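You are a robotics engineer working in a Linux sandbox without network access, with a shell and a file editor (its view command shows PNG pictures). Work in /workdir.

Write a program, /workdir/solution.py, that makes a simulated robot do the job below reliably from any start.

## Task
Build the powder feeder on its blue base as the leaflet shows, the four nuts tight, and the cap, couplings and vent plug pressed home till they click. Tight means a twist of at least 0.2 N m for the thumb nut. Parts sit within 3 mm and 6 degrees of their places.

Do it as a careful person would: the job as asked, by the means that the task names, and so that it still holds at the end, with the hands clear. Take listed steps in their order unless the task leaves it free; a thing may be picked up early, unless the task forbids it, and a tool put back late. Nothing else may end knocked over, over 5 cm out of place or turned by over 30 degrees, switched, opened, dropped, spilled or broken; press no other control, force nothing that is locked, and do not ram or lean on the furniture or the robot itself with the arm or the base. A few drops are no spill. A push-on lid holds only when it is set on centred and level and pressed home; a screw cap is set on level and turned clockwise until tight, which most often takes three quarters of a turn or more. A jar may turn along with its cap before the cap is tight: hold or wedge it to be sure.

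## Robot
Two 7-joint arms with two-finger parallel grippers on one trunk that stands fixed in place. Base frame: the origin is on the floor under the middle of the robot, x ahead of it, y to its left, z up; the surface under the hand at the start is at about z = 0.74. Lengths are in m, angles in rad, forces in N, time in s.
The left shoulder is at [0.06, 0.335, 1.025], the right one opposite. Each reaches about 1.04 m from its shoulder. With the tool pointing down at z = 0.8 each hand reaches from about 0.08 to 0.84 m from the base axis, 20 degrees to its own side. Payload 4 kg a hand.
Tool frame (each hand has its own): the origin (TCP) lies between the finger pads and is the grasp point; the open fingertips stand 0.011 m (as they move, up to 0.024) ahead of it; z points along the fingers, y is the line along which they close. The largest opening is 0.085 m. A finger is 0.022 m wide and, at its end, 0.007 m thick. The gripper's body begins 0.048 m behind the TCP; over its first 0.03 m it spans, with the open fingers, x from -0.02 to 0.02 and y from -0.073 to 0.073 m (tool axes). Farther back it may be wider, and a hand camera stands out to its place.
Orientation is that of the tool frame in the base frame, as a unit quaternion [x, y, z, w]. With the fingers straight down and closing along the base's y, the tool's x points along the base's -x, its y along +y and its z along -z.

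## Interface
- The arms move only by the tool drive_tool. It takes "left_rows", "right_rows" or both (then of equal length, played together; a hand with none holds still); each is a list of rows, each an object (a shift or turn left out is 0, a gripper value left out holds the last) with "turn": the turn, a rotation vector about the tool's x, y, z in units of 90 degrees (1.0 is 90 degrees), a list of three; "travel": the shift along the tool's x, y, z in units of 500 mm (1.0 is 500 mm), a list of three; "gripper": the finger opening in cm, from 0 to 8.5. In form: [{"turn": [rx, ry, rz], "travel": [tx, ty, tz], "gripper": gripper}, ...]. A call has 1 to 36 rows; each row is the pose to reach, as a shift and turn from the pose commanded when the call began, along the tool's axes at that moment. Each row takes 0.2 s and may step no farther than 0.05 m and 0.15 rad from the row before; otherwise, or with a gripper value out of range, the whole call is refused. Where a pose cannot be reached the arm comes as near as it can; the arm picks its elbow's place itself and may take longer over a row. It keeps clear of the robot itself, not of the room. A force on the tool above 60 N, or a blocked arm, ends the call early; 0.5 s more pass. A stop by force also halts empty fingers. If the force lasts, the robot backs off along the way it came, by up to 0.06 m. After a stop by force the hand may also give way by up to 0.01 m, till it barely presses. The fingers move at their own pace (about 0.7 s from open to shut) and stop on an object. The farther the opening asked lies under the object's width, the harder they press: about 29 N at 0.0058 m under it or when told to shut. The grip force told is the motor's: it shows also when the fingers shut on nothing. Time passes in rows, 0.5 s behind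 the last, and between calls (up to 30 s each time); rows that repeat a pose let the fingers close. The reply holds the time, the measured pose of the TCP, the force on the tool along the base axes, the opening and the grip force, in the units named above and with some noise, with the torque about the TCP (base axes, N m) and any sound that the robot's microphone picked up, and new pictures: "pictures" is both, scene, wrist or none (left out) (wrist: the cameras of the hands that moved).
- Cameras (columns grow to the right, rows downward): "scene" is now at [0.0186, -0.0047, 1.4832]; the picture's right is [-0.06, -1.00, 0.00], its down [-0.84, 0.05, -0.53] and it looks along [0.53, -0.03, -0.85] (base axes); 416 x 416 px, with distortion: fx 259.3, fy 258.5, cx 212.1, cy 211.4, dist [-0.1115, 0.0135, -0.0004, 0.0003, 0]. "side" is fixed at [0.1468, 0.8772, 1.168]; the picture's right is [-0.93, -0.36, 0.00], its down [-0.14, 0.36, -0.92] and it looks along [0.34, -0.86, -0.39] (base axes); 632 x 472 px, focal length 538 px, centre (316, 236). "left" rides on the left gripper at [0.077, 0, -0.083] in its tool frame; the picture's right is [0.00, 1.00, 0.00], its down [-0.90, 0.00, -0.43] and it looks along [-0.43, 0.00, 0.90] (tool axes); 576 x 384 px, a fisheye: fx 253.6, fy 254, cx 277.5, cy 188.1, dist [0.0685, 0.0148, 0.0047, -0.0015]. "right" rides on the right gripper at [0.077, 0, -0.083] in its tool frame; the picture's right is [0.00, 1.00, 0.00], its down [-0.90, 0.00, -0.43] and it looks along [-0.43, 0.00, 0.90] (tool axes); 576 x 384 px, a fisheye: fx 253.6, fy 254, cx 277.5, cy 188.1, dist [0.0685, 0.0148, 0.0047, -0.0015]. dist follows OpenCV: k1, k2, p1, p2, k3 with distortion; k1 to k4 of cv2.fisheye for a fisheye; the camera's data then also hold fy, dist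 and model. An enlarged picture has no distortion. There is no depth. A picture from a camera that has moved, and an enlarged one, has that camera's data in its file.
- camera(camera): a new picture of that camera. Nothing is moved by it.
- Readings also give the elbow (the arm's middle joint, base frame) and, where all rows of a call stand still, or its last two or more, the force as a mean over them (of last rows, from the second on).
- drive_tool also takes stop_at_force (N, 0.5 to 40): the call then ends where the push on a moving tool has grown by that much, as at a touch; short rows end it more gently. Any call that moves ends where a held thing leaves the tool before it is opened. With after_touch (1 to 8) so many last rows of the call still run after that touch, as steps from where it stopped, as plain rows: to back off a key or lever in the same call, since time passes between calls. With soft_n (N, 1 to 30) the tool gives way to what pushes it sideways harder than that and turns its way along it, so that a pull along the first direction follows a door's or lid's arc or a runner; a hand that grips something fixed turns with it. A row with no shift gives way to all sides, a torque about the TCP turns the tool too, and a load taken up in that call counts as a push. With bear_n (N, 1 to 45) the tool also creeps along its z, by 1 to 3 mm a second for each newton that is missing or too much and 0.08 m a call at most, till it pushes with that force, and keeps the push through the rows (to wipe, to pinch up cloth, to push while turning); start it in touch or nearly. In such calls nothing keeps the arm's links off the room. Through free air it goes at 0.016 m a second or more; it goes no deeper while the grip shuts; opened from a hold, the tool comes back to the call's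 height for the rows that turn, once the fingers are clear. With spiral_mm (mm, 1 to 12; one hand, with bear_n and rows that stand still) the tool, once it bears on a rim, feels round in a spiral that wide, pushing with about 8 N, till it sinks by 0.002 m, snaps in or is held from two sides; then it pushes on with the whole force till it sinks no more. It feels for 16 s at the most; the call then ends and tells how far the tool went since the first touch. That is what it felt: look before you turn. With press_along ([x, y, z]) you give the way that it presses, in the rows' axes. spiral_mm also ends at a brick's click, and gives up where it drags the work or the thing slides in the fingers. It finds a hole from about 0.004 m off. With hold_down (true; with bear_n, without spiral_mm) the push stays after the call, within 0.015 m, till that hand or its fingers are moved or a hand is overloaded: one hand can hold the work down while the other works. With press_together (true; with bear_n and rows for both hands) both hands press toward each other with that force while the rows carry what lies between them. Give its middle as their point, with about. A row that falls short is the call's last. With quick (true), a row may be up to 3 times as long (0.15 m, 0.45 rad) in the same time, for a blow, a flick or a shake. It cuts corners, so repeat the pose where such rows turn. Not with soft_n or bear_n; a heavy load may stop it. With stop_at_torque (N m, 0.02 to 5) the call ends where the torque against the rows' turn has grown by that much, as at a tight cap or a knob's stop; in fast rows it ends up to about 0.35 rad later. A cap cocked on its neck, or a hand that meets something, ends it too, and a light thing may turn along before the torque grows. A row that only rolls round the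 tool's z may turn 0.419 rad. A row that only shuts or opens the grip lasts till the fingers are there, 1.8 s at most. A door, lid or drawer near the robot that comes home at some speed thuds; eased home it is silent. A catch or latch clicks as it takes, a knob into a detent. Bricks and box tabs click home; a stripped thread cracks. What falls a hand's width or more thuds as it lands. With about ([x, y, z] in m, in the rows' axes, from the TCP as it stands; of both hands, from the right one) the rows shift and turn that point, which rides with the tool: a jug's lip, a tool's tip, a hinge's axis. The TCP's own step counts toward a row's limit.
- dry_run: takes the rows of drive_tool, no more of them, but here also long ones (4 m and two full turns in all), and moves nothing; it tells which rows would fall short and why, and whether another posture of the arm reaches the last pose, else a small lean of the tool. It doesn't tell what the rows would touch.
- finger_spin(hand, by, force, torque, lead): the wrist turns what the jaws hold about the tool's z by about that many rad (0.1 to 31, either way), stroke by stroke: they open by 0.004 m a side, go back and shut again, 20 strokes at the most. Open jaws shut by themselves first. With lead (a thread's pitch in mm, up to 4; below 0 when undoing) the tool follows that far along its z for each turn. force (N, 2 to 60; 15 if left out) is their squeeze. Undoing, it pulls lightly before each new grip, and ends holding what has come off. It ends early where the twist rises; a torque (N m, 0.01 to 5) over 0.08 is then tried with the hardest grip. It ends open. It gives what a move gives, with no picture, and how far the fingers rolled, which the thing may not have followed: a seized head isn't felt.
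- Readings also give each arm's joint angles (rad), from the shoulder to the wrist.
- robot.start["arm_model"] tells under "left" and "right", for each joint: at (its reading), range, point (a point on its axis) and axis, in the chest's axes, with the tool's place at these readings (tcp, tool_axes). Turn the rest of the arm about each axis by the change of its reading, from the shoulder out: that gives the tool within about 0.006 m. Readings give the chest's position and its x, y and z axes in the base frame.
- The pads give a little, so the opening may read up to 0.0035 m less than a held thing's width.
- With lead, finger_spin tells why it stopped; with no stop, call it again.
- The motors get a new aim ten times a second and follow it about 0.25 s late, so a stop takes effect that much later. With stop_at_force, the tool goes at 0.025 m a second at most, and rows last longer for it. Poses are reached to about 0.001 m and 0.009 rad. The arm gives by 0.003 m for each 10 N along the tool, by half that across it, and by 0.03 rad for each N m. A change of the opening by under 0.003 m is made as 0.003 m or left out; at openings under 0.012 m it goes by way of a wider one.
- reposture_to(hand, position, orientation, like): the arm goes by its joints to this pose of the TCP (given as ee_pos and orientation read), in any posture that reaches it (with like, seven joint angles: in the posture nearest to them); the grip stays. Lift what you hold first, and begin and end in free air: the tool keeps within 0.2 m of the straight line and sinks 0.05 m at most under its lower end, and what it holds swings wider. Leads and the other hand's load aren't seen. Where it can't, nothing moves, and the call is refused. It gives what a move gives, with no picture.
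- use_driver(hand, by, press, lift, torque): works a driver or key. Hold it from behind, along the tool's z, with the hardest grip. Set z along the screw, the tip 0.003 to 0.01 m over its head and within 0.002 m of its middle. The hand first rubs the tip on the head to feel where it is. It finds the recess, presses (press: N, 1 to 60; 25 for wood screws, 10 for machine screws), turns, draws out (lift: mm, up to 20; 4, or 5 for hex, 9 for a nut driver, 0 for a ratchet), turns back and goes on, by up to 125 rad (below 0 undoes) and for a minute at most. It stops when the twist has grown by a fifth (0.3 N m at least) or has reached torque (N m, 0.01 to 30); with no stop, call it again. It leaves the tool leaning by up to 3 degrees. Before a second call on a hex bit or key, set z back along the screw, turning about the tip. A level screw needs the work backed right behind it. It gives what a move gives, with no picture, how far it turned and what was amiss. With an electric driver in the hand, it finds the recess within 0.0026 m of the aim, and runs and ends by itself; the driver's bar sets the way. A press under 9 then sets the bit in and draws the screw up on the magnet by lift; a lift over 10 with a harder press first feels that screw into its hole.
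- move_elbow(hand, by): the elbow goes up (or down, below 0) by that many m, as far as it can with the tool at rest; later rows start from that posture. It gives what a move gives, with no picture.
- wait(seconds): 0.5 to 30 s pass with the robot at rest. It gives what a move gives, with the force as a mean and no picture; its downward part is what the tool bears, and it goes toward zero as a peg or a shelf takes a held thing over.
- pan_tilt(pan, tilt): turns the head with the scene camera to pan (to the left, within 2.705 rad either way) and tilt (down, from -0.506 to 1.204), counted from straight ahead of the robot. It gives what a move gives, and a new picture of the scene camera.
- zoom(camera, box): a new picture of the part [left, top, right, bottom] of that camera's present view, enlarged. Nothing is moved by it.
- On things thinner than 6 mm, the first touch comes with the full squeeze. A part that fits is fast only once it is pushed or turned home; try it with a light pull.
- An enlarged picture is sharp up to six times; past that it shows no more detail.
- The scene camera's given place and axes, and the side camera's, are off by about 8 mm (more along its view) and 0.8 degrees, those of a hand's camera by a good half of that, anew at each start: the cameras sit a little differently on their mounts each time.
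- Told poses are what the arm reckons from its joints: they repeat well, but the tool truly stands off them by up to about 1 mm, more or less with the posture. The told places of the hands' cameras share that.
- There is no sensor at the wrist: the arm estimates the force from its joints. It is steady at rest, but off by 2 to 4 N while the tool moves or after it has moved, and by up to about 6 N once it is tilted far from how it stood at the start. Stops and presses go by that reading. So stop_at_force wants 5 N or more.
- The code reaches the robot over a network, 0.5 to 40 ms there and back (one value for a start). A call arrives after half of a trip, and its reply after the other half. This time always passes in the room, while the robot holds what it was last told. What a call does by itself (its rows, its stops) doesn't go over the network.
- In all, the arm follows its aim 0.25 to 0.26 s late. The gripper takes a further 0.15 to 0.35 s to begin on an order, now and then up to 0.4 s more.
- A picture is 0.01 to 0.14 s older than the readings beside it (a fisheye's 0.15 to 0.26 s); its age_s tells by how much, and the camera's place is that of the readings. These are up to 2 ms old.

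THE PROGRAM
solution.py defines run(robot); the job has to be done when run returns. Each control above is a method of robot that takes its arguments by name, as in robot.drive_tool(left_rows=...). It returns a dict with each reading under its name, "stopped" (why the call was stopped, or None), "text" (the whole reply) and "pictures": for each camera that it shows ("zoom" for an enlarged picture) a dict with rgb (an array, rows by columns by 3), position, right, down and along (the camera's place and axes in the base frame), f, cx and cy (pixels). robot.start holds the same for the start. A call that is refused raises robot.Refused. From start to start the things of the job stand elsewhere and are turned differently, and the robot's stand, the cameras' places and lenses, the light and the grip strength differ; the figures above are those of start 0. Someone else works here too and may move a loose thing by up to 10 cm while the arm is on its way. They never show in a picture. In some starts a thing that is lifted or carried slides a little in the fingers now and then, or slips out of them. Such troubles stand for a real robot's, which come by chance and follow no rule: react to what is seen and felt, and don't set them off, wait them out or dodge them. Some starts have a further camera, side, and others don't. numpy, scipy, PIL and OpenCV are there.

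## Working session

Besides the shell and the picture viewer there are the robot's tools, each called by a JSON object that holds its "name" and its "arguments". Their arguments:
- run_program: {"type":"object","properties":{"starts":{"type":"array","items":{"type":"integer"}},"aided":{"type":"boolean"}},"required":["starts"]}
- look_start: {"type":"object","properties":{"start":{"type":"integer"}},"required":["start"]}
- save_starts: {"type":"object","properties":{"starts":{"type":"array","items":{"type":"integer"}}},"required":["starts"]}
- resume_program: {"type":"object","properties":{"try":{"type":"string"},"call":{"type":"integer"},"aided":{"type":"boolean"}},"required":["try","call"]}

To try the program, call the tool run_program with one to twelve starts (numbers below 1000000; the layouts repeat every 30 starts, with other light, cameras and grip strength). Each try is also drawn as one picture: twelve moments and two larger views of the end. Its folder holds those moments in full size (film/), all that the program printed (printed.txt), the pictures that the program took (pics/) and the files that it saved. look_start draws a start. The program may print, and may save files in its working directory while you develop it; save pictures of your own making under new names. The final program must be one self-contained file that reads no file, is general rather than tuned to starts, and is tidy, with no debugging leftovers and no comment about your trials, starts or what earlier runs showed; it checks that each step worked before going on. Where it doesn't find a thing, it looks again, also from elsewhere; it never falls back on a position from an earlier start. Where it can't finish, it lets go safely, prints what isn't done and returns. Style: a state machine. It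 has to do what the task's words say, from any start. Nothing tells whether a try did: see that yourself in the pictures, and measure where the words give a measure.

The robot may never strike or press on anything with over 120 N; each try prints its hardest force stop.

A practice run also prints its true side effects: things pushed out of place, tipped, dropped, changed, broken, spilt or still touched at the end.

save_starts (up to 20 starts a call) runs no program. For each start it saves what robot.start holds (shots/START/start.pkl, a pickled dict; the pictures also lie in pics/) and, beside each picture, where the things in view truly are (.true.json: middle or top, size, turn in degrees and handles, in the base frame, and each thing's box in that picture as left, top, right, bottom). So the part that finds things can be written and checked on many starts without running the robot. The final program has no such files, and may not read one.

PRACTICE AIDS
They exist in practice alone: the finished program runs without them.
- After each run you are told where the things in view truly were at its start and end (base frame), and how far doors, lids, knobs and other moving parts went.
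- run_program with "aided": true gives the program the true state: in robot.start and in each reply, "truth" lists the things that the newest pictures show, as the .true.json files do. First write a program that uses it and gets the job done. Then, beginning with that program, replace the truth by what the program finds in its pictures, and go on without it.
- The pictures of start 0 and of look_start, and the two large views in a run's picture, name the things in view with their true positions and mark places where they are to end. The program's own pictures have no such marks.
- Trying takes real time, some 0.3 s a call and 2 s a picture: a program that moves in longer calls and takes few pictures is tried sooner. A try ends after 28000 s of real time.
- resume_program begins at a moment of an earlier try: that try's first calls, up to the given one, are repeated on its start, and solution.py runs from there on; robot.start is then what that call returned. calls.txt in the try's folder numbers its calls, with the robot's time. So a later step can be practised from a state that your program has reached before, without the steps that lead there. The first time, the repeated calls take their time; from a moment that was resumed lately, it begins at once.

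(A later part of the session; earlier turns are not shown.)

```bash
cd /workdir; cat src/25_parts.py src/30_vision.py
```

```text
# ---------------------------------------------------------------------------
# How the parts rest and how they are held
# ---------------------------------------------------------------------------


@dataclass(frozen=True)
class Grip:
    """A line along which the fingers may close on a part.

    It runs through the point (0, offset, height) along the part's y axis, turned by spin.
    The fingertips stay above floor. A rough grip is only good for shifting the part on the table.
    """

    width: float
    height: float
    floor: float
    offset: float = 0.0
    spin: float = 0.0
    rough: bool = False


def all_round(width, height, floor, offset=0.0):
    return tuple(Grip(width, height, floor, offset, spin * DEG) for spin in range(0, 360, 15))


@dataclass(frozen=True, eq=False)
class Kind:
    """A kind of thing. It fits its place in so many turns about its axis; 0 stands for any.

    leans are the angles from upright at which it can also rest; sockets are its places in the rack.
    """

    name: str
    model: Model
    paint: str
    turns: int = 0
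    grips: tuple = ()
    leans: tuple = ()
    sockets: tuple = ()

    @property
    def tippy(self):
        """Whether it needs a socket to stand safely."""
        return bool(self.sockets)

    @property
    def flat(self):
        """Whether it is low and small enough to hide under another part."""
        return self.model.high[2] < 21 and self.model.radius < 35

    def rests(self):
        """Its poses on a level surface through the origin, the upright one first."""
        found = []
        for lean in (0, *self.leans):
            for spin in [grip.spin for grip in self.grips] if lean % 180 and self.turns else (0,):
                pose = turn_y(lean * DEG) @ turn_z(-spin)
                found.append(frame(-apply(pose, self.model.middle) * [1, 1, 0]
                                   - Z * apply(pose, self.model.corners)[:, 2].min()) @ pose)
        return found


def rack_socket(x, y, depth):
    return shift(x, y, RACK_TOP - depth)


STEM_SOCKETS = tuple(rack_socket(-32, y, 9) for y in (-68, -14, 40))
COVER_GRIPS = tuple(Grip(40, 22, 12, 30, spin * DEG, rough=spin != 0) for spin in range(-45, 46, 15))
SHOE_GRIPS = (Grip(28, 48.5, 43), Grip(22, 48.5, 43, spin=90 * DEG))

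KINDS = {kind.name: kind for kind in [
    Kind("rack", RACK, "slate", 1),
    Kind("base", BASE, "blue", 1),
    Kind("cover", COVER, "metal", 1, COVER_GRIPS),
    Kind("disc", DISC, "metal", 4, all_round(27, 13, 7.5)),
    Kind("chamber ring", CHAMBER_RING, "clear", 0, all_round(5.4, 40, 28, offset=55.1)),
    Kind("lid", LID, "blue", 0, all_round(56, 14.5, 9.5), (90, 180)),
    Kind("sieve", SIEVE, "orange", 0, all_round(52, 15.5, 11.5), (90, 180)),
    Kind("funnel", FUNNEL, "metal", 0, all_round(58, 49, 40), (67, 180), (rack_socket(22, 78, 19),)),
    Kind("glide ring", GLIDE_RING, "white", 0, all_round(44, 5.5, 1.5), (90,)),
    Kind("sight tube", SIGHT_TUBE, "clear", 0, all_round(50, 43, 30), (90,)),
    Kind("white shoe", shoe("white"), "white", 2, SHOE_GRIPS, (85, 180)),
    Kind("black shoe", shoe("black"), "black", 2, SHOE_GRIPS, (85, 180)),
    Kind("stirrer", STIRRER, "brass", 0, all_round(12, 66, 58), (74, 99), (rack_socket(22, 14, 16),)),
    Kind("green coupling", coupling("green"), "green", 0, all_round(16, 19, 11.5), (90, 180), STEM_SOCKETS),
    Kind("yellow coupling", coupling("yellow"), "yellow", 0, all_round(16, 19, 11.5), (90, 180), STEM_SOCKETS),
    Kind("nut", NUT, "brass", 0, all_round(27.6, 8.5, 3), (90, 180)),
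    Kind("cap", CAP, "red", 0, all_round(18, 7.5, 2), (90, 180)),
    Kind("vent plug", VENT_PLUG, "black", 0, all_round(18, 15.5, 11), (90, 180), STEM_SOCKETS)]}


# ---------------------------------------------------------------------------
# Pictures and model fitting
# ---------------------------------------------------------------------------

TOLD_MOUNT = frame((77.0, 0.0, -83.0), [[0, -1, 0], [1, 0, 0], [0, 0, 1]]) @ turn(-X * 25.5 * DEG)
EDGE_BINS = 8

# Each paint's tint against that of the table, and how far it may stray.
PAINTS = {
    "wood": ((0.0, 0.0, -0.1), (0.08, 0.11, 0.6)),
    "blue": ((-0.55, 0.8, -0.45), (0.35, 0.33, 1.0)),
    "green": ((-0.9, -0.15, -0.15), (0.45, 0.3, 1.0)),
    "red": ((0.7, 0.1, -0.7), (0.4, 0.3, 1.0)),
    "orange": ((0.35, -0.4, -0.3), (0.2, 0.35, 1.0)),
    "yellow": ((-0.02, -0.75, 0.0), (0.17, 0.45, 0.8)),
    "brass": ((0.04, -0.5, -0.2), (0.2, 0.36, 1.1)),
    "white": ((-0.17, 0.28, 0.25), (0.14, 0.19, 0.6)),
    "metal": ((-0.19, 0.32, 0.0), (0.14, 0.18, 1.0)),
    "slate": ((-0.22, 0.38, -0.7), (0.15, 0.2, 0.6)),
    "black": ((-0.12, 0.24, -1.2), (0.2, 0.28, 0.7)),
    "clear": ((-0.11, 0.17, 0.0), (0.11, 0.15, 0.5)),
}
SHINY = ("brass", "metal", "white", "clear")


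def sample(image, uv):
    """Bilinear values of an image at pixel positions of any shape."""
    flat = uv.reshape(-1, 2).astype(np.float32) - 0.5
    padded = np.zeros((-(-len(flat) // 512) * 512, 2), np.float32)
    padded[:len(flat)] = flat
    values = cv2.remap(image, padded.reshape(-1, 512, 2), None, cv2.INTER_LINEAR,
                       borderMode=cv2.BORDER_CONSTANT)
    return values.reshape(len(padded), -1)[:len(flat)].reshape(uv.shape[:-1] + image.shape[2:])


def likeness(tints, paint):
    """How much tints look like a paint, from 0 to 1."""
    middle, spread = np.array(PAINTS[paint], np.float32)
    alike = 1 / (1 + (((tints[..., :3] - middle) / spread) ** 2).sum(-1) ** 3)
    return np.maximum(alike, tints[..., 3]) if paint in SHINY else alike


class View:
    """A picture, its camera's pose, and the things that rode with the camera."""

    def __init__(self, picture, mount=TOLD_MOUNT, riders=(), wood=None):
        self.rgb = np.ascontiguousarray(picture["rgb"])
        self.focal = np.array([picture["f"], picture.get("fy", picture["f"])])
        self.centre = np.array([picture["cx"], picture["cy"]])
        self.size = np.array(self.rgb.shape[1::-1])
        self.lens = picture["dist"] if picture.get("model") == "fisheye" else None
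        axes = np.array([picture["right"], picture["down"], picture["along"]]).T
        told = frame(1000 * np.array(picture["position"]), Rotation.from_matrix(axes).as_matrix())
        self.tool = told @ inverse(TOLD_MOUNT)
        self.riders = [(model, self.tool @ pose) for model, pose in riders]
        self.wood = wood
        self.set_mount(mount)

    def set_mount(self, mount):
        self.pose = self.tool @ mount
        self.back, self.eye = inverse(self.pose), place(self.pose)

    def image_of(self, local):
        """Pixels of points given in the camera's frame."""
        if self.lens is None:
            return self.centre + self.focal * local[..., :2] / np.maximum(local[..., 2:], 1e-3)
        radius = np.linalg.norm(local[..., :2], axis=-1, keepdims=True) + 1e-9
        angle = np.arctan2(radius, local[..., 2:])
        bent = angle * (1 + sum(k * angle ** (2 * i + 2) for i, k in enumerate(self.lens)))
        return self.centre + self.focal * local[..., :2] / radius * bent

    def project(self, points):
        return self.image_of(apply(self.back, points))

    def rays(self, uv):
        local = (np.asarray(uv, float) - self.centre) / self.focal
        return np.concatenate([local, np.ones_like(local[..., :1])], -1) @ self.pose[:3, :3].T

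    def on_level(self, uv, z):
        rays = self.rays(uv)
        return self.eye + rays * (z - self.eye[2]) / rays[..., 2:]

    def contains(self, uv, margin=3):
        return np.all((uv > margin) & (uv < self.size - margin), axis=-1)

    def scale(self, point):
        """Pixels per mm at a point."""
        return self.focal[0] / max(apply(self.back, point)[2], 1.0)

    def shows(self, points, others=()):
        """Which points lie in the picture with nothing known before them."""
        seen = self.contains(self.project(points))
        seen[seen] = ~hidden(self.eye, points[seen], [*others, *self.riders])
        return seen

    def tints(self):
        """At a third of the size: logs of red over green, blue over green and green; and glare."""
        small = cv2.resize(self.rgb, tuple(self.size // 3), interpolation=cv2.INTER_AREA)
        red, green, blue = np.moveaxis(np.log(small + np.float32(8)), 2, 0)
        return np.dstack([red - green, blue - green, green, small[..., :2].min(2) > 238])

    def tint_at(self, points):
        """The tints that the picture has at these points, against that of the table."""
        return sample(self.tints, np.clip(self.project(points), 2, self.size - 2) / 3) - self.wood

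    @functools.lru_cache(maxsize=6)
    def gradients(self):
        """Gradients along u and v of brightness and colour, in 1/32 of the picture's grain."""
        log = np.log(self.rgb.astype(np.float32) + 30)
        red, green, blue = np.moveaxis(log, 2, 0)
        along_u, along_v = [], []
        for plane, blur in (((red + green + blue) / 3, 0.9), ((red - blue) / 2, 1.2),
                            (green - (red + blue) / 2, 1.2)):
            plane = cv2.GaussianBlur(plane, (0, 0), blur)
            du, dv = cv2.Scharr(plane, -1, 1, 0), cv2.Scharr(plane, -1, 0, 1)
            grain = max(0.75 * (np.median(np.abs(du[::5, ::5])) + np.median(np.abs(dv[::5, ::5]))), 0.038)
            along_u.append((32 / grain * du).astype(np.int16))
            along_v.append((32 / grain * dv).astype(np.int16))
        return cv2.merge(along_u), cv2.merge(along_v)

    def ridges(self):
        """The weight of the sharp edge at each pixel and the direction across it, both in bytes."""
        gu, gv = (g.astype(np.float32) / 32 for g in self.gradients())
        uu, vv, uv = (np.einsum("ijk,ijk->ij", a, b) for a, b in ((gu, gu), (gv, gv), (gu, gv)))
        angle = 0.5 * np.arctan2(2 * uv, uu - vv)
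        strength = np.sqrt((uu + vv + np.hypot(uu - vv, 2 * uv)) / 2)
        v, u = np.nonzero(strength > 1.5)
        at, across = np.stack([u, v], 1) + 0.5, np.stack([np.cos(angle[v, u]), np.sin(angle[v, u])], 1)
        weight = np.zeros(strength.shape, np.uint8)
        if len(at):
            near, far = ([sample(strength, at + side * gap * across) for side in (-1, 1)] for gap in (1, 3))
            here = strength[v, u]
            weight[v, u] = 255 * (here >= np.maximum(*near)) * edge_weight(here - np.minimum(*far))
        return weight, (angle % math.pi * 255.9 / math.pi).astype(np.uint8)

    @functools.lru_cache(maxsize=6)
    def edge_maps(self, blur):
        """For each edge direction, how close each pixel is to a sharp edge of that direction."""
        weight, angle = self.ridges
        disc = cv2.getStructuringElement(cv2.MORPH_ELLIPSE, (2 * blur + 1,) * 2)
        width = 256 // EDGE_BINS
        along = [np.abs((angle - np.uint8(k * width)).view(np.int8).astype(np.int16)) < 0.85 * width
                 for k in range(EDGE_BINS)]
        return np.array([cv2.GaussianBlur(cv2.dilate(weight * mask, disc), (0, 0), 0.6 * blur) for mask in along])


def edge_weight(strength):
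    """0 for grain, near 1 for a plain edge."""
    excess = np.maximum(strength - 1.5, 0)
    return excess / (excess + 2.5)


class Outline:
    """The points on a model's edges that a view shows, with the edges' normals in the picture."""

    def __init__(self, view, model, pose, others=(), spacing=5.0):
        self.view = view
        self.scale = view.scale(apply(pose, model.middle))
        local, tangents, numbers = model.edges(apply(inverse(pose), view.eye), spacing / self.scale)
        points = apply(pose, local)
        uv = view.project(points)
        keep = np.flatnonzero(view.shows(points, [(model, pose), *others]))
        along = view.project(points[keep] + 0.1 * tangents[keep] @ pose[:3, :3].T) - uv[keep]
        clear = np.linalg.norm(along, axis=1) > 0.012 * self.scale
        keep, along = keep[clear], unit(along[clear])
        self.local, self.points, self.uv, self.numbers = local[keep], points[keep], uv[keep], numbers[keep]
        self.along, self.normals = along, along[:, ::-1] * [1, -1]

    def __len__(self):
        return len(self.uv)

    def offsets(self, reach):
        """Offset in pixels from each point to the likeliest edge within reach, and its weight."""
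        steps = np.arange(-math.ceil(reach) - 3, math.ceil(reach) + 3.1, 0.5)
        uv = (self.uv[:, None, None] + steps[None, :, None, None] * self.normals[:, None, None]
              + np.array([-2.0, 0, 2.0])[None, None, :, None] * self.along[:, None, None])
        gu, gv = (sample(g, uv).mean(2) / 32 for g in self.view.gradients())
        profile = np.linalg.norm(gu * self.normals[:, None, :1] + gv * self.normals[:, None, 1:], axis=2)
        mid, before, after = profile[:, 6:-6], profile[:, 5:-7], profile[:, 7:-5]
        sharp = edge_weight(mid - np.minimum(profile[:, :-12], profile[:, 12:]))
        sharp *= (mid >= before) & (mid > after)
        where = steps[6:-6] + 0.25 * (after - before) / np.maximum(2 * mid - before - after, 1e-6)
        best = np.argmax(sharp * np.exp(-2 * (steps[6:-6] / reach) ** 2), axis=1)
        rows = np.arange(len(best))
        weight = sharp[rows, best]
        return np.where(weight > 0, where[rows, best], 0), weight

    def slopes(self, origin):
        """Pixels along the normals for a shift of the points and for a turn about the origin."""
        moved = np.stack([self.view.project(self.points + 0.01 * axis) - self.uv for axis in (X, Y, Z)], 1)
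        by_shift = np.einsum("nij,nj->ni", moved, self.normals) / 0.01
        return np.hstack([by_shift, np.cross(self.points - origin, by_shift)])


def moved(pose, six):
    """A pose shifted and turned about its own origin, along the axes of the base frame."""
    return frame(place(pose) + six[:3], turn(six[3:])[:3, :3] @ pose[:3, :3])


def agreement(outline, tolerance=0.25):
    """The share of an outline that lies on edges of the picture."""
    if len(outline) < 8:
        return 0.0
    reach = max(1.2, tolerance * outline.scale)
    offsets, weights = outline.offsets(2 * reach)
    return float(np.mean(np.minimum(2 * weights, 1) * np.exp(-0.5 * (offsets / reach) ** 2)))


def scan(model, poses, views, grid, step, others=()):
    """Edge score of each pose (rows) moved by each shift of the grid (columns)."""
    scores = np.zeros((len(poses), len(grid)))
    for k, pose in enumerate(poses):
        count = 0
        for view in views:
            outline = Outline(view, model, pose, others, spacing=max(4.0, view.scale(place(pose)) * step))
            if len(outline) < 8:
                continue
            maps = view.edge_maps(int(np.clip(round(0.6 * step * outline.scale), 1, 12)))
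            thin = slice(None, None, len(outline) // 250 + 1)
            normals = outline.normals[thin]
            bins = np.round(np.arctan2(normals[:, 1], normals[:, 0]) * EDGE_BINS / math.pi).astype(int)
            points, shifts = apply(view.back, outline.points[thin]), grid @ view.back[:3, :3].T
            for first in range(0, len(grid), 500):
                pixels = view.image_of(points + shifts[first:first + 500, None])
                u, v = np.moveaxis(np.clip(pixels, 0, view.size - 1).astype(int), 2, 0)
                scores[k, first:first + 500] += maps[bins % EDGE_BINS, v, u].mean(1) * len(outline) ** 0.5
            count += len(outline) ** 0.5
        scores[k] /= 255 * max(count, 1)
    return scores


def lattice(reach, step, axes=(X, Y)):
    """Shifts on a grid along the axes, as far as reach (one number, or one for each axis)."""
    reach = np.broadcast_to(reach, len(axes))
    ticks = [np.arange(-(r // step), r // step + 1) * step for r in reach]
    return np.array(list(itertools.product(*ticks))) @ np.array(axes)


def polish(model, pose, views, spread, others=(), reaches=(1.2, 0.7, 0.4, 0.3), axes=None):
    """Fits a pose to the edges of the views.

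    spread holds how far the pose may be off along and about each of the axes, 0 where it is known.
    """
    basis = np.kron(np.eye(2), np.eye(3) if axes is None else axes) * np.asarray(spread, float)
    total = np.zeros(6)
    for reach in reaches:
        rows, offsets, weights = [], [], []
        for view in views:
            outline = Outline(view, model, pose, others)
            if len(outline):
                pixels = max(reach * outline.scale, 1.5)
                offset, weight = outline.offsets(pixels)
                rows.append(outline.slopes(place(pose)) @ basis / pixels)
                offsets.append(offset / pixels)
                weights.append(weight)
        if not rows:
            break
        change = robust_step(np.vstack(rows), np.concatenate(offsets), np.concatenate(weights), total)
        total += change
        pose = moved(pose, basis @ change)
    return pose


def robust_step(rows, offsets, weights, total):
    """Least squares that shrugs off wrong matches; total + result is held toward zero."""
    change = np.zeros(rows.shape[1])
    for width in (0.6, 0.45, 0.3, 0.25):
        w = weights / (1 + ((offsets - rows @ change) / width) ** 2) ** 2
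        normal = rows.T @ (rows * w[:, None]) + np.eye(len(change))
        change = np.linalg.solve(normal, rows.T @ (w * offsets) - total)
    return change


def support(model, pose, views, others=()):
    outlines = [Outline(view, model, pose, others) for view in views]
    count = sum(len(outline) for outline in outlines)
    return sum(agreement(outline) * len(outline) for outline in outlines) / max(count, 1)


def refit(model, pose, views, grid, spread, others=(), turns=((0, 0, 0),), axes=None, pivot=None):
    """Tries the shifts of a grid and the turns about a pivot on a pose, and polishes the best outcome."""
    pivot = frame(apply(pose, model.middle) if pivot is None else pivot)
    poses = [pivot @ turn(vector) @ inverse(pivot) @ pose for vector in turns]
    scores = scan(model, poses, views, grid, 0.7, others) - 0.002 * np.linalg.norm(grid, axis=1)
    best, nudge = np.unravel_index(scores.argmax(), scores.shape)
    return polish(model, frame(grid[nudge]) @ poses[best], views, spread, others, axes=axes)


def wood_tint(views):
    """The tint of the table top in one camera's pictures."""
    tints = np.vstack([view.tints[::4, ::4].reshape(-1, 4) for view in views])
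    wooden = (np.abs(tints[:, 0] - 0.25) < 0.18) & (np.abs(tints[:, 1] + 0.42) < 0.22) & (tints[:, 3] == 0)
    return np.median(tints[wooden], axis=0)


def paint_match(model, pose, views, others=()):
    """The share of a thing's visible surface that has the right colour."""
    local, paints = model.skin
    points, matches = apply(pose, local), [np.zeros(1)]
    for view in views:
        seen = view.shows(points, [(model, pose), *others])
        matches += [likeness(view.tint_at(points[seen & (paints == paint)]), paint) for paint in set(paints[seen])]
    return float(np.concatenate(matches).mean())
```

```bash
cd /workdir; cat src/35_search.py
```

```text
# ---------------------------------------------------------------------------
# Finding things on the table
# ---------------------------------------------------------------------------

CELL = 3.0
GROUND = np.stack(np.meshgrid(np.arange(90, 1200, CELL), np.arange(-870, 960, CELL), TABLE_Z,
                              indexing="ij"), -1)[:, :, 0].astype(np.float32)
PLAUSIBLE, LIKELY, CERTAIN = 0.38, 0.52, 0.7


def peaks(values, gap, least):
    """Indices of the local maxima of a map, gap cells apart at least."""
    size = 2 * int(gap) + 1
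    tops = (values >= cv2.dilate(values, np.ones((size, size), np.uint8))) & (values > least)
    return [tuple(index) for index in np.argwhere(tops)]


def overlap(a, b):
    """Whether two shapes, (model, pose) pairs, would lie well inside each other."""
    (small, small_pose), (large, large_pose) = sorted((a, b), key=lambda shape: shape[0].radius)
    relative = inverse(large_pose) @ small_pose
    if np.linalg.norm(apply(relative, small.middle) - large.middle) > small.radius + large.radius:
        return False
    return np.mean(large.distance(apply(relative, small.skin[0])) < -2.5) > 0.3


@dataclass(eq=False)
class Find:
    """A pose at which a station seems to show a thing, and how well, from 0 to 1."""

    kind: Kind
    pose: np.ndarray
    station: "Station"
    score: float

    @property
    def middle(self):
        return apply(self.pose, self.kind.model.middle)

    def claims(self, other):
        """Whether this find takes up the pixels that the other one rests on."""
        behind = other.station.along_sight(apply(other.pose, other.kind.model.skin[0]), 0.0)
        covered = hidden(other.station.eye, behind, [(self.kind.model, self.pose)])
        gap = np.linalg.norm(self.middle - other.middle)
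        return covered.mean() > 0.4 or gap < 0.6 * min(self.kind.model.radius, other.kind.model.radius)


def best_find(finds):
    return max(finds, key=lambda find: find.score)


class Station:
    """The views from one place."""

    def __init__(self, views):
        self.views, self.eye = views, views[0].eye

    def ground(self):
        """Which cells of the table's plane the views show, and their tints."""
        seen, tints = np.zeros(GROUND.shape[:2], bool), np.zeros((*GROUND.shape[:2], 4), np.float32)
        for view in self.views:
            shown = view.shows(GROUND.reshape(-1, 3)).reshape(seen.shape)
            tints[shown] = view.tint_at(GROUND[shown])
            seen |= shown
        return seen, tints

    def paint_map(self, paint, area=True):
        seen, tints = self.ground
        found = np.zeros(seen.shape, np.float32)
        found[seen & area] = likeness(tints[seen & area], paint)
        return found

    def along_sight(self, points, z):
        """Where the sight lines through the points are at the height z."""
        return self.eye + (points - self.eye) * (z - self.eye[2]) / (points[..., 2:] - self.eye[2])

    def floor_behind(self, point, known):
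        """The height at which the sight lines around a point of the table first meet something."""
        rays = circle(point, 7, 10, fewest=8)[0] - self.eye
        hits = [model.hit(apply(inverse(pose), self.eye), rays @ pose[:3, :3]).min() for model, pose in known]
        return self.eye[2] + min([1.0, *hits]) * rays[0, 2]

    def views_of(self, point, radius=0.0):
        return [view for view in self.views if view.contains(view.project(point), -radius * view.scale(point))]

    def share_shown(self, model, pose, known):
        points = apply(pose, model.skin[0][::3])
        return float(np.any([view.shows(points, known) for view in self.views], axis=0).mean())

    def judge(self, kind, pose, known):
        model = kind.model
        shown = self.share_shown(model, pose, known)
        if shown < 0.3 or any(overlap((model, pose), shape) for shape in known):
            return Find(kind, pose, self, 0.0)
        views = self.views_of(apply(pose, model.middle), model.radius)
        colour = min(1, 0.2 + 1.3 * paint_match(model, pose, views, known))
        usual = 1.0 if pose[2, 2] > -0.9 else 0.9
        return Find(kind, pose, self, support(model, pose, views, known) * colour * min(1, 0.4 + shown) * usual)

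    def best_of(self, kind, poses, known, reach, keep=1):
        """Shifts and fits the poses, and gives the likeliest one."""
        model = kind.model
        views = self.views_of(apply(poses[0], model.middle), 0.7 * model.radius)
        step = np.clip(model.radius / 14, 1.2, 6)
        grid = lattice(reach, step)
        scores = scan(model, poses, views, grid, step, known)
        fitted = [polish(model, frame(grid[scores[k].argmax()]) @ poses[k], views, (step, step, 0, 0, 0, 0.1),
                         known, reaches=(1.5 * step, 0.8 * step, 1.0, 0.5))
                  for k in np.argsort(-scores.max(1))[:keep]]
        return best_find([self.judge(kind, pose, known) for pose in fitted])

    def follow(self, kind, point, floor, known):
        """The best of the ways in which a thing may rest on the sight line through a point."""
        finds = []
        for rest in kind.rests:
            spot = self.along_sight(point, floor + apply(rest, kind.model.middle)[2]) * [1, 1, 0] + floor * Z
            span = 360 if abs(rest[2, 2]) < 0.99 else 360 // kind.turns if kind.turns else 1
            yaws = np.arange(0, span, 6 if kind.model.radius > 80 else 12) * DEG
            finds.append(self.best_of(kind, [level(spot, yaw) @ rest for yaw in yaws], known,
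                                      0.45 * kind.model.radius + 3, keep=2))
            if finds[-1].score > CERTAIN:
                break
        return best_find(finds)


def table_extent(stations):
    """The table top's least and greatest x and y."""
    wood = np.max([station.paint_map("wood") for station in stations], axis=0) > 0.5
    labels, _ = ndimage.label(ndimage.binary_opening(wood, iterations=2))
    wood = labels == np.bincount(labels[labels > 0]).argmax()
    rows, columns = (np.flatnonzero(count > 0.2 * count.max()) for count in (wood.sum(1), wood.sum(0)))
    return GROUND[rows[0], columns[0], :2], GROUND[rows[-1], columns[-1], :2]


def find_leaflet(stations):
    """The leaflet's pose, from the straight line on which its paper meets the table."""
    count = np.sum([station.ground[0] for station in stations], axis=0).astype(np.float32)
    wood, white, grey = (sum(station.paint_map(paint) for station in stations) / np.maximum(count, 1)
                         for paint in ("wood", "white", "metal"))
    paper, seen = np.maximum(white, grey), np.minimum(count, 1)
    offsets = np.stack(np.meshgrid(*[np.arange(-255, 256, CELL)] * 2, 0, indexing="ij"), -1)[:, :, 0]

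    def mean(values, area):
        total, shown = (cv2.filter2D(image, -1, area / area.sum(), borderType=cv2.BORDER_CONSTANT)
                        for image in (values, seen))
        return total / np.maximum(shown, 0.5)

    best, found = 0.4, None
    for yaw in np.arange(-21, 21.1, 1.5) * DEG:
        behind, aside = offsets @ bearing(yaw), np.abs(offsets @ bearing(yaw + 90 * DEG)) - LEAFLET_WIDTH / 2
        score = (mean(paper, (aside < 0) & (np.abs(behind - 8) < 8))
                 * mean(wood, (aside < 0) & (np.abs(behind + 8) < 8))
                 * mean(paper, (aside < 0) & (np.abs(behind - 80) < 60))
                 * (0.2 + mean(wood, (np.abs(aside - 20) < 15) & (np.abs(behind - 8) < 8))))
        if score.max() > best:
            best, spot = score.max(), GROUND[np.unravel_index(score.argmax(), score.shape)]
            found = level(spot, yaw) @ turn_y(LEAFLET_LEAN)
    return found


class Search:
    """Finds things in the views of some stations, beside or on top of the shapes that are known."""

    def __init__(self, stations, known, table):
        self.stations, self.known = stations, []
        self.bare = {station: station.ground[0] & table for station in stations}
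        self.covered = {station: np.zeros_like(table) for station in stations}
        for shape in known:
            self.explain(shape)

    def explain(self, shape):
        self.known.append(shape)
        for station, bare in self.bare.items():
            behind = hidden(station.eye, GROUND[bare], [shape])
            self.covered[station][bare] = behind & (shape[0] is not LEAFLET)
            bare[bare] = ~behind

    def clues(self, kind, station, on_top):
        """Strength and place, on the table's plane, of what might be such a thing."""
        radius = kind.model.radius
        area = (self.covered if on_top else self.bare)[station]
        blobs = cv2.GaussianBlur(station.paint_map(kind.paint, area), (0, 0), 0.4 * radius / CELL)
        found = [(blobs[index], GROUND[index]) for index in peaks(blobs, 0.5 * radius / CELL, 0.1)]
        if kind.paint == "clear" and not on_top:
            found += [clue for view in station.views for clue in self.rim_clues(kind, station, view)]
        return found

    @staticmethod
    def rim_clues(kind, station, view):
        """Clues from edges alone, for an upright thing that has hardly any colour."""
        middle = view.on_level(view.size / 2, TABLE_Z)
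        grid = lattice(0.55 * view.size[0] / view.scale(middle), CELL)
        side = math.isqrt(len(grid))
        scores = scan(kind.model, [level(middle)], [view], grid, CELL).astype(np.float32).reshape(side, side)
        middles = (middle + kind.model.middle + grid).reshape(side, side, 3)
        return [(3 * scores[index], station.along_sight(middles[index], TABLE_Z))
                for index in peaks(scores, 0.7 * kind.model.radius / CELL, 0.15)]

    def second_opinion(self, find):
        """The find with its score averaged over all the stations that show its place."""
        scores, weights = [], []
        for station in self.stations:
            shown = station.share_shown(find.kind.model, find.pose, self.known)
            if station is find.station or shown > 0.6:
                seen = find if station is find.station else station.best_of(find.kind, [find.pose], self.known, 5)
                scores.append(seen.score)
                weights.append(shown ** 2 + 0.01)
        return replace(find, score=float(np.average(scores, weights=weights)))

    def right_way_round(self, find):
        """The find in that quarter turn in which its marks are seen."""
        model = find.kind.model
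        marks = CONNECTOR if model is BASE else model

        def evidence(pose):
            others = [(model, pose), *self.known]
            seen = [station.views_of(place(pose), model.radius) for station in self.stations]
            return sum(support(marks, pose, views, others) * paint_match(marks, pose, views, others) for views in seen)

        pose = max((find.pose @ turn_z(k * 90 * DEG) for k in range(4)), key=evidence)
        return find.station.judge(find.kind, pose, self.known)

    def candidates(self, kind, places=(), wanted=1, floor=TABLE_Z):
        """Finds of one kind, at the given places and at the clues; with no floor, on top of other things."""
        finds = [station.best_of(kind, [pose], self.known, 3)
                 for pose in places for station in self.stations if station.views_of(place(pose))]
        clues = [(strength * unit(station.eye - point)[2], station, point)
                 for station in self.stations for strength, point in self.clues(kind, station, floor is None)]
        tries = 0
        for _, station, point in sorted(clues, key=lambda clue: -clue[0]):
            good = [find.middle for find in finds if find.score > CERTAIN]
            if len(good) >= wanted or tries >= 12 + 2 * wanted:
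                break
            if all(np.linalg.norm(station.along_sight(point, middle[2]) - middle) > kind.model.radius
                   for middle in good):
                finds.append(station.follow(kind, point, floor or station.floor_behind(point, self.known),
                                            self.known))
                tries += 1
        if finds and kind.turns == 1:
            finds = [self.right_way_round(best_find(finds))]
        return [self.second_opinion(find) for find in finds if find.score > PLAUSIBLE and self.is_new(find)]

    def is_new(self, find):
        """Whether a find is more than a second sight of a known thing."""
        return all(np.linalg.norm(apply(pose, model.middle) - find.middle) > 1.4 * model.radius
                   for model, pose in self.known if model is find.kind.model)


# ---------------------------------------------------------------------------
# What is known of the table
# ---------------------------------------------------------------------------


@dataclass(eq=False)
class Thing:
    """A thing, where it was last seen and from where. The fitted ones are built on the base."""

    kind: Kind
    pose: np.ndarray = None
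    eye: np.ndarray = None
    lost: bool = True
    held: bool = False
    fitted: bool = False
    thread_left: float = 0.0

    @property
    def shape(self):
        return self.kind.model, self.pose

    @property
    def middle(self):
        return apply(self.pose, self.kind.model.middle)

    @property
    def heights(self):
        """Its lowest and its highest z."""
        z = apply(self.pose, self.kind.model.corners)[:, 2]
        return z.min(), z.max()

    @property
    def sight(self):
        """The shift that takes it 1 mm higher on the line along which it was seen."""
        return (self.eye - self.middle) / (self.eye - self.middle)[2]

    @property
    def upright(self):
        return self.pose[2, 2] > 0.9

    @property
    def yaw_play(self):
        """How far a fit may turn it about the vertical; not at all where that would not show."""
        return 0.05 if self.kind.turns or abs(self.pose[2, 2]) < 0.9 else 0.0

    @property
    def loose(self):
        return bool(self.kind.grips) and not (self.lost or self.held or self.fitted)


class World:
    def __init__(self):
        self.things = [Thing(kind) for kind in KINDS.values() for _ in range(4 if kind.name == "nut" else 1)]
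        self.rack, self.base, self.cover = self.named("rack"), self.named("base"), self.named("cover")
        self.base.fitted = True
        self.leaflet, self.mirages = None, []
        self.extent = GROUND[0, 0, :2], GROUND[-1, -1, :2]

    @property
    def feeder(self):
        """The widest part of the feeder, by which the whole is told."""
        return self.cover if self.cover.fitted else self.base

    def named(self, name):
        return next(thing for thing in self.things if thing.kind.name == name)

    @property
    def table(self):
        """The cells of the table's plane that the table takes up."""
        return np.all((GROUND[..., :2] > self.extent[0]) & (GROUND[..., :2] < self.extent[1]), axis=2)

    def tokens(self):
        """The things that can be told by their looks."""
        return [thing for thing in self.things if not thing.held and (thing is self.feeder or not thing.fitted)]

    def missing(self):
        return [thing for thing in self.tokens() if thing.lost]

    def shapes(self, *but):
        found = [thing.shape for thing in self.things if not (thing.lost or thing.held or thing in but)]
        return found if self.leaflet is None else [*found, (LEAFLET, self.leaflet)]

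    def cloud(self, *but):
        """Points on the surfaces of everything on the table."""
        return np.vstack([np.zeros((0, 3)), *(apply(pose, points) for model, pose in self.shapes(*but)
                                              for points in (model.skin[0], model.corners))])

    def joined(self, thing):
        return [other for other in self.things if other is thing or other.fitted and thing.fitted]

    def found(self, thing, pose):
        """Takes a new pose of a thing; what is built on the base moves as one."""
        change = np.eye(4) if thing.pose is None else pose @ inverse(thing.pose)
        for other in self.joined(thing):
            other.pose, other.lost = pose if other is thing else change @ other.pose, False

    def lose(self, thing):
        for other in self.joined(thing):
            other.lost = True

    def burden(self, thing):
        """A loose thing that lies on top of this one, or None."""
        return next((other for other in self.things if other.loose and other is not thing
                     and other.heights[0] > thing.middle[2]
                     and np.linalg.norm((other.middle - thing.middle)[:2]) < thing.kind.model.radius), None)

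    def fitted_at(self, kind, pose):
        return next((thing for thing in self.things if thing.kind is kind and thing.fitted
                     and np.linalg.norm(place(thing.pose) - place(pose)) < 20), None)

    def sockets(self, kind):
        return [] if self.rack.lost else [self.rack.pose @ socket for socket in kind.sockets]

    def review(self, station):
        """Takes those things for lost that a station should show well and does not."""
        for thing in self.tokens():
            if not thing.lost and station.share_shown(*thing.shape, self.shapes(*self.joined(thing))) > 0.9:
                if station.best_of(thing.kind, [thing.pose], self.shapes(thing), 5).score < 0.6 * PLAUSIBLE:
                    self.lose(thing)

    def find_missing(self, stations, least):
        """Looks for the large things in turn, for the small ones together, and last for those in a pile."""
        search = Search(stations, self.shapes(), self.table)
        for thing in self.missing():
            if thing.kind.model.radius > 45:
                floor = thing.pose[2, 3] if thing is self.cover and thing.fitted else TABLE_Z
                self.assign(search, search.candidates(thing.kind, floor=floor), least)
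        kinds = [thing.kind for thing in self.missing() if thing.kind.model.radius <= 45]
        self.assign(search, [find for kind in dict.fromkeys(kinds)
                             for find in search.candidates(kind, self.sockets(kind), kinds.count(kind))], least)
        for top in self.things:
            if top.loose and not top.upright:
                self.find_beneath(top, search, least)
        kinds = dict.fromkeys(thing.kind for thing in self.missing() if thing.kind.grips and not thing.fitted)
        self.assign(search, [find for kind in kinds for find in search.candidates(kind, floor=None)],
                    max(least, LIKELY - 0.05))

    def find_beneath(self, top, search, least):
        """Tries whether a lying thing rests on a missing flat one, and so is higher than it seemed."""
        for kind in dict.fromkeys(thing.kind for thing in self.missing() if thing.kind.flat):
            lifted = replace(top, pose=frame((TABLE_Z + kind.model.high[2] - top.heights[0]) * top.sight) @ top.pose)
            under, known = level((*lifted.middle[:2], TABLE_Z)), [*self.shapes(top), lifted.shape]
            finds = [station.best_of(kind, [under], known, 0.8 * kind.model.radius)
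                     for station in search.stations if station.views_of(place(under))]
            if any(find.score > least and search.is_new(find) for find in finds):
                top.pose = lifted.pose
                return self.assign(search, [best_find(finds)], least)

    def assign(self, search, finds, least):
        taken = []
        for find in sorted(finds, key=lambda find: -find.score):
            thing = next((thing for thing in self.missing() if thing.kind is find.kind), None)
            doubt = sum(0.1 for kind, middle in self.mirages
                        if kind is find.kind and np.linalg.norm(middle - find.middle) < 8)
            if thing and find.score > least + doubt and not any(other.claims(find) for other in taken):
                self.found(thing, find.pose)
                thing.eye = find.station.eye
                taken.append(find)
                search.explain(thing.shape)
```

```bash
cd /workdir; cat src/40_arm.py
```

```text
# ---------------------------------------------------------------------------
# Arms
# ---------------------------------------------------------------------------

DOWN = frame(axes=np.diag([-1.0, 1.0, -1.0]))
UPPER_ARM, FOREARM = 420.8, 314.5
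NEAREST, FARTHEST = 265.0, 731.0
ROW_SHIFT, ROW_TURN, ROWS_PER_CALL = 36.0, 0.13, 34
TOUCH = 10.0
SWIVEL, LAST_ROLL = 15 * DEG, 3.0


def pointing_down(position, yaw=0.0, tilt=0.0):
    """A tool pose with the camera toward the yaw; a tilt above 0 lifts the camera's side."""
    return level(position, yaw + math.pi) @ DOWN @ turn_y(tilt)


def straightened(pose, share=1.0):
    """A tool pose with that share of its lean taken out."""
    lean = rotvec(swing(pose[:3, 2], -Z))
    return frame(place(pose), (turn(share * lean) @ pose)[:3, :3])


def between(start, end, step=ROW_SHIFT, extra_roll=0.0):
    """Poses from start (left out) to end: the tool's axis swings the short way while it rolls."""
    lean = rotvec(swing(start[:3, 2], end[:3, 2]))
    roll = heading(inverse(turn(lean) @ frame(axes=start[:3, :3])) @ end) + extra_roll
    travel = place(end) - place(start)
    count = max(1, math.ceil(np.linalg.norm(travel) / step),
                math.ceil(math.hypot(np.linalg.norm(lean), roll) / ROW_TURN))
    return [frame(place(start) + t * travel, (turn(t * lean) @ start @ turn_z(t * roll))[:3, :3])
            for t in np.arange(1, count + 1) / count]


class Arm:
    """One arm with its hand and camera."""

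    def __init__(self, robot, side):
        self.robot, self.side = robot, side
        self.outward = 1 if side == "left" else -1
        chest = frame(1000 * np.array(robot.start["chest position"]), np.array(robot.start["chest axes"]).T)
        self.shoulder = apply(chest, 1000 * np.array(robot.start["arm_model"][side]["point"][1]))
        self.parked = pointing_down((420, self.outward * 600, 1030), self.outward * 30 * DEG)
        self.mount, self.mount_support, self.wood = TOLD_MOUNT, 0.0, None
        self.load, self.clicked = None, False
        self.note(robot.start)
        self.aim = self.pose
        self.lens = View(robot.start["pictures"][side])
        self.camera_offset = place(self.lens.tool) - place(self.pose)

    def note(self, reply):
        def reading(name):
            return np.array(reply[f"{self.side}_{name}"], float)

        self.pose = frame(1000 * reading("ee_pos"), Rotation.from_quat(reading("orientation")).as_matrix())
        self.opening = 1000 * float(reading("grip_width"))
        self.force, self.elbow = reading("wrist_force"), 1000 * reading("elbow")
        self.joints = reading("joint angles")
        self.clicked |= any(sound in str(reply.get("heard")) for sound in ("snap", "click"))
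        self.stopped, self.still = reply["stopped"], False

    # What the arm can do

    def to_wrist(self, pose):
        return pose[..., :3, 3] - WRIST_BEHIND * pose[..., :3, 2] - self.shoulder

    def swivel(self):
        """How far the elbow is swung outward from its highest place."""
        ahead = unit(self.to_wrist(self.pose))
        left, upper = unit(np.cross(Z, ahead)), self.elbow - self.shoulder
        return math.atan2(self.outward * left @ upper, np.cross(ahead, left) @ upper)

    def usual_joints(self, pose):
        """The joint angles, one row for each joint, that reach tool poses with the elbow in its usual place."""
        to_wrist = self.to_wrist(pose)
        distance = np.linalg.norm(to_wrist, axis=-1, keepdims=True)
        ahead = to_wrist / distance
        along = np.clip((UPPER_ARM ** 2 - FOREARM ** 2 + distance ** 2) / (2 * distance), 0, UPPER_ARM - 0.01)
        left = unit(np.cross(Z, ahead))
        up = math.cos(SWIVEL) * np.cross(ahead, left) + math.sin(SWIVEL) * self.outward * left
        elbow = along * ahead + np.sqrt(UPPER_ARM ** 2 - along ** 2) * up
        links = [Z, unit(elbow), unit(to_wrist - elbow), pose[..., :3, 2]]
        hinges = [Y, *(unit(np.cross(a, b)) for a, b in zip(links, links[1:])), -pose[..., :3, 1]]
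        rolls = [self.outward * np.arctan2(dot(np.cross(a, b), link), dot(a, b))
                 for a, b, link in zip(hinges, hinges[1:], links)]
        bends = [np.arccos(np.clip(dot(a, b), -1, 1)) for a, b in zip(links, links[1:])]
        return np.array([-rolls[0], bends[0], rolls[1], bends[1], rolls[2], bends[2], rolls[3]])

    @property
    def twisted(self):
        """Whether the arm has drifted far from its usual posture."""
        return (abs(self.swivel() - SWIVEL) > 35 * DEG or self.joints[1] < 0
                or abs(self.joints[0] - self.usual_joints(self.pose)[0]) > 1.4)

    def farthest_roll(self, path):
        """How far the hand's roll gets from the middle of its range on a path from here."""
        rolls = np.unwrap([self.joints[6], *self.usual_joints(np.array([self.pose, *path]))[6]])
        return np.abs(rolls[2:]).max()

    def strain(self, pose):
        """0 for easy tool poses, rising to 1 where the arm's range ends."""
        to_wrist = self.to_wrist(pose)
        distance = np.linalg.norm(to_wrist, axis=-1)
        twist, bend, roll = np.abs(self.usual_joints(pose)[4:])
        return np.max([0 * distance, 1 + (distance - FARTHEST) / 70, 1 + (NEAREST - distance) / 120,
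                       (280 - np.linalg.norm(to_wrist[..., :2], axis=-1)) / 150,
                       (-self.outward * to_wrist[..., 1] - 480) / 200,
                       (twist - 1.2) / 0.9, (bend - 1.55) / 0.42, (0.85 - bend) / 0.5,
                       (roll - 1.6) / 1.1], axis=0)

    def effort(self, pose):
        """The cost of tool poses; infinite for those out of range."""
        strain = self.strain(pose)
        return np.where(strain <= 1, 4 * strain ** 3 + 0.03 * self.usual_joints(pose)[6] ** 2, np.inf)

    def within_reach(self, pose):
        to_wrist = self.to_wrist(pose)
        distance = np.linalg.norm(to_wrist)
        return frame(to_wrist * (np.clip(distance, NEAREST, FARTHEST + 1) / distance - 1)) @ pose

    # Motion

    def miss(self, pose):
        return apart(self.pose, pose)

    def drive(self, path, opening=None, **options):
        """Runs along poses that lie one row apart. True unless a call was stopped."""
        while path:
            origin = self.pose
            if self.miss(self.aim) < 2.5:
                lag = inverse(self.pose) @ self.aim
                origin = self.pose @ frame(place(lag) / 2) @ turn(rotvec(lag) / 2)
            rows = []
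            for pose in path[:ROWS_PER_CALL]:
                change = inverse(origin) @ pose
                rotation = rotvec(change)
                if np.linalg.norm(rotation) > 2.9:
                    break
                rows.append({"travel": (place(change) / 500).tolist(), "turn": (rotation / (90 * DEG)).tolist()})
            if opening is not None:
                rows[0]["gripper"] = min(opening, WIDEST) / 10
            self.aim, path = path[len(rows) - 1], path[len(rows):]
            self.note(self.robot.drive_tool(**{f"{self.side}_rows": rows}, **options))
            if self.stopped or path and self.miss(self.aim) > 15:
                self.aim = self.pose
                return False
            if path:
                path = between(self.pose, path[0]) + path[1:]
        return True

    def move(self, pose, step=ROW_SHIFT, **options):
        return self.drive(between(self.pose, self.within_reach(pose), step), **options)

    def creep(self, pose):
        """Moves gently; False where the hand met something on the way."""
        return self.move(pose, 3.0, stop_at_force=TOUCH)

    def stay(self, rows, **options):
        self.note(self.robot.drive_tool(**{f"{self.side}_rows": rows}, **options))

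    def set_opening(self, opening):
        self.stay([{"gripper": min(opening, WIDEST) / 10}])

    def press(self, force, seconds=2.4, **options):
        """Bears straight down with a force."""
        self.stay([{"travel": [0, 0, 0]}] * round(seconds / 0.2), bear_n=force,
                  press_along=(-self.pose[2, :3]).tolist(), **options)
        self.aim = self.pose

    def spin(self, angle, **options):
        """Turns what the fingers hold, stroke by stroke; gives how far they rolled."""
        reply = self.robot.finger_spin(hand=self.side, by=float(angle), **options)
        self.note(reply)
        self.aim = self.pose
        return float(reply.get("fingers rolled", 0.0))

    def reposture(self, pose):
        """Swings by the joints to a pose, in the usual posture. False if the robot refuses that."""
        like = np.clip(self.usual_joints(pose), -LAST_ROLL, LAST_ROLL)
        try:
            self.note(self.robot.reposture_to(hand=self.side, position=(place(pose) / 1000).tolist(), like=like.tolist(),
                                              orientation=Rotation.from_matrix(pose[:3, :3]).as_quat().tolist()))
        except self.robot.Refused:
            return False
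        self.aim = self.pose
        return True

    # Sight

    def look(self, point, radius, past_load=True):
        """A list with an enlarged picture of a ball around a point; empty if the camera does not face it."""
        if not self.still:
            self.note(self.robot.wait(seconds=0.5))
            self.still = True
        local = apply(inverse(self.pose @ self.mount), point)
        middle = self.lens.image_of(local)
        if local[2] < 20 or not self.lens.contains(middle, -20):
            return []
        half = np.clip(self.lens.focal[0] * math.atan2(radius, np.linalg.norm(local)), 44, 150)
        middle = np.clip(middle, half, self.lens.size - half)
        box = np.concatenate([middle - half, middle + half]).round().astype(int).tolist()
        picture = dict(self.robot.zoom(camera=self.side, box=box)["pictures"]["zoom"])
        self.camera_offset += 0.3 * (place(View(picture).tool) - place(self.pose) - self.camera_offset)
        picture["position"] = np.array(picture["position"]) - self.camera_offset / 1000
        riders = [(finger_shadow(self.opening), np.eye(4)), *([self.load] if self.load and past_load else [])]
        return [View(picture, self.mount, riders, self.wood)]

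    def calibrate(self):
        """Finds how the camera sits on the hand from pictures of the finger pads, and keeps the best fit."""
        shots = []
        for opening in (50, 28, WIDEST):
            self.set_opening(opening)
            view, = self.look(apply(self.pose, Z * (fingertip(opening) - 20)), opening / 2 + 22)
            view.riders = []
            view.set_mount(TOLD_MOUNT)
            shots.append((view, Model([PadEdges(self.opening)])))
        view, pads = shots[0]
        grid = lattice(10, 1, (X, Y, Z))
        found = grid[scan(pads, [view.tool], [view], grid, 1.2).argmax()]
        mount = frame(-found @ view.tool[:3, :3]) @ TOLD_MOUNT
        spread, total = np.array([5, 5, 5, 0.015, 0.015, 0.015]), np.zeros(6)
        for reach in (2, 1.5, 1, 0.7, 0.5, 0.4, 0.3):
            rows, offsets, weights = [], [], []
            for view, pads in shots:
                view.set_mount(mount)
                outline = Outline(view, pads, view.tool)
                pixels = max(reach * outline.scale, 1.5)
                offset, weight = outline.offsets(pixels)
                axes = np.kron(np.eye(2), view.tool[:3, :3]) * spread
                rows.append(-outline.slopes(view.eye) @ axes / pixels)
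                offsets.append(offset / pixels)
                weights.append(weight)
            change = robust_step(np.vstack(rows), np.concatenate(offsets), np.concatenate(weights), total)
            total += change
            mount = moved(mount, change * spread)
        fit = min(support(pads, view.tool, [view]) for view, pads in shots)
        if fit > self.mount_support:
            self.mount, self.mount_support = mount, fit
```

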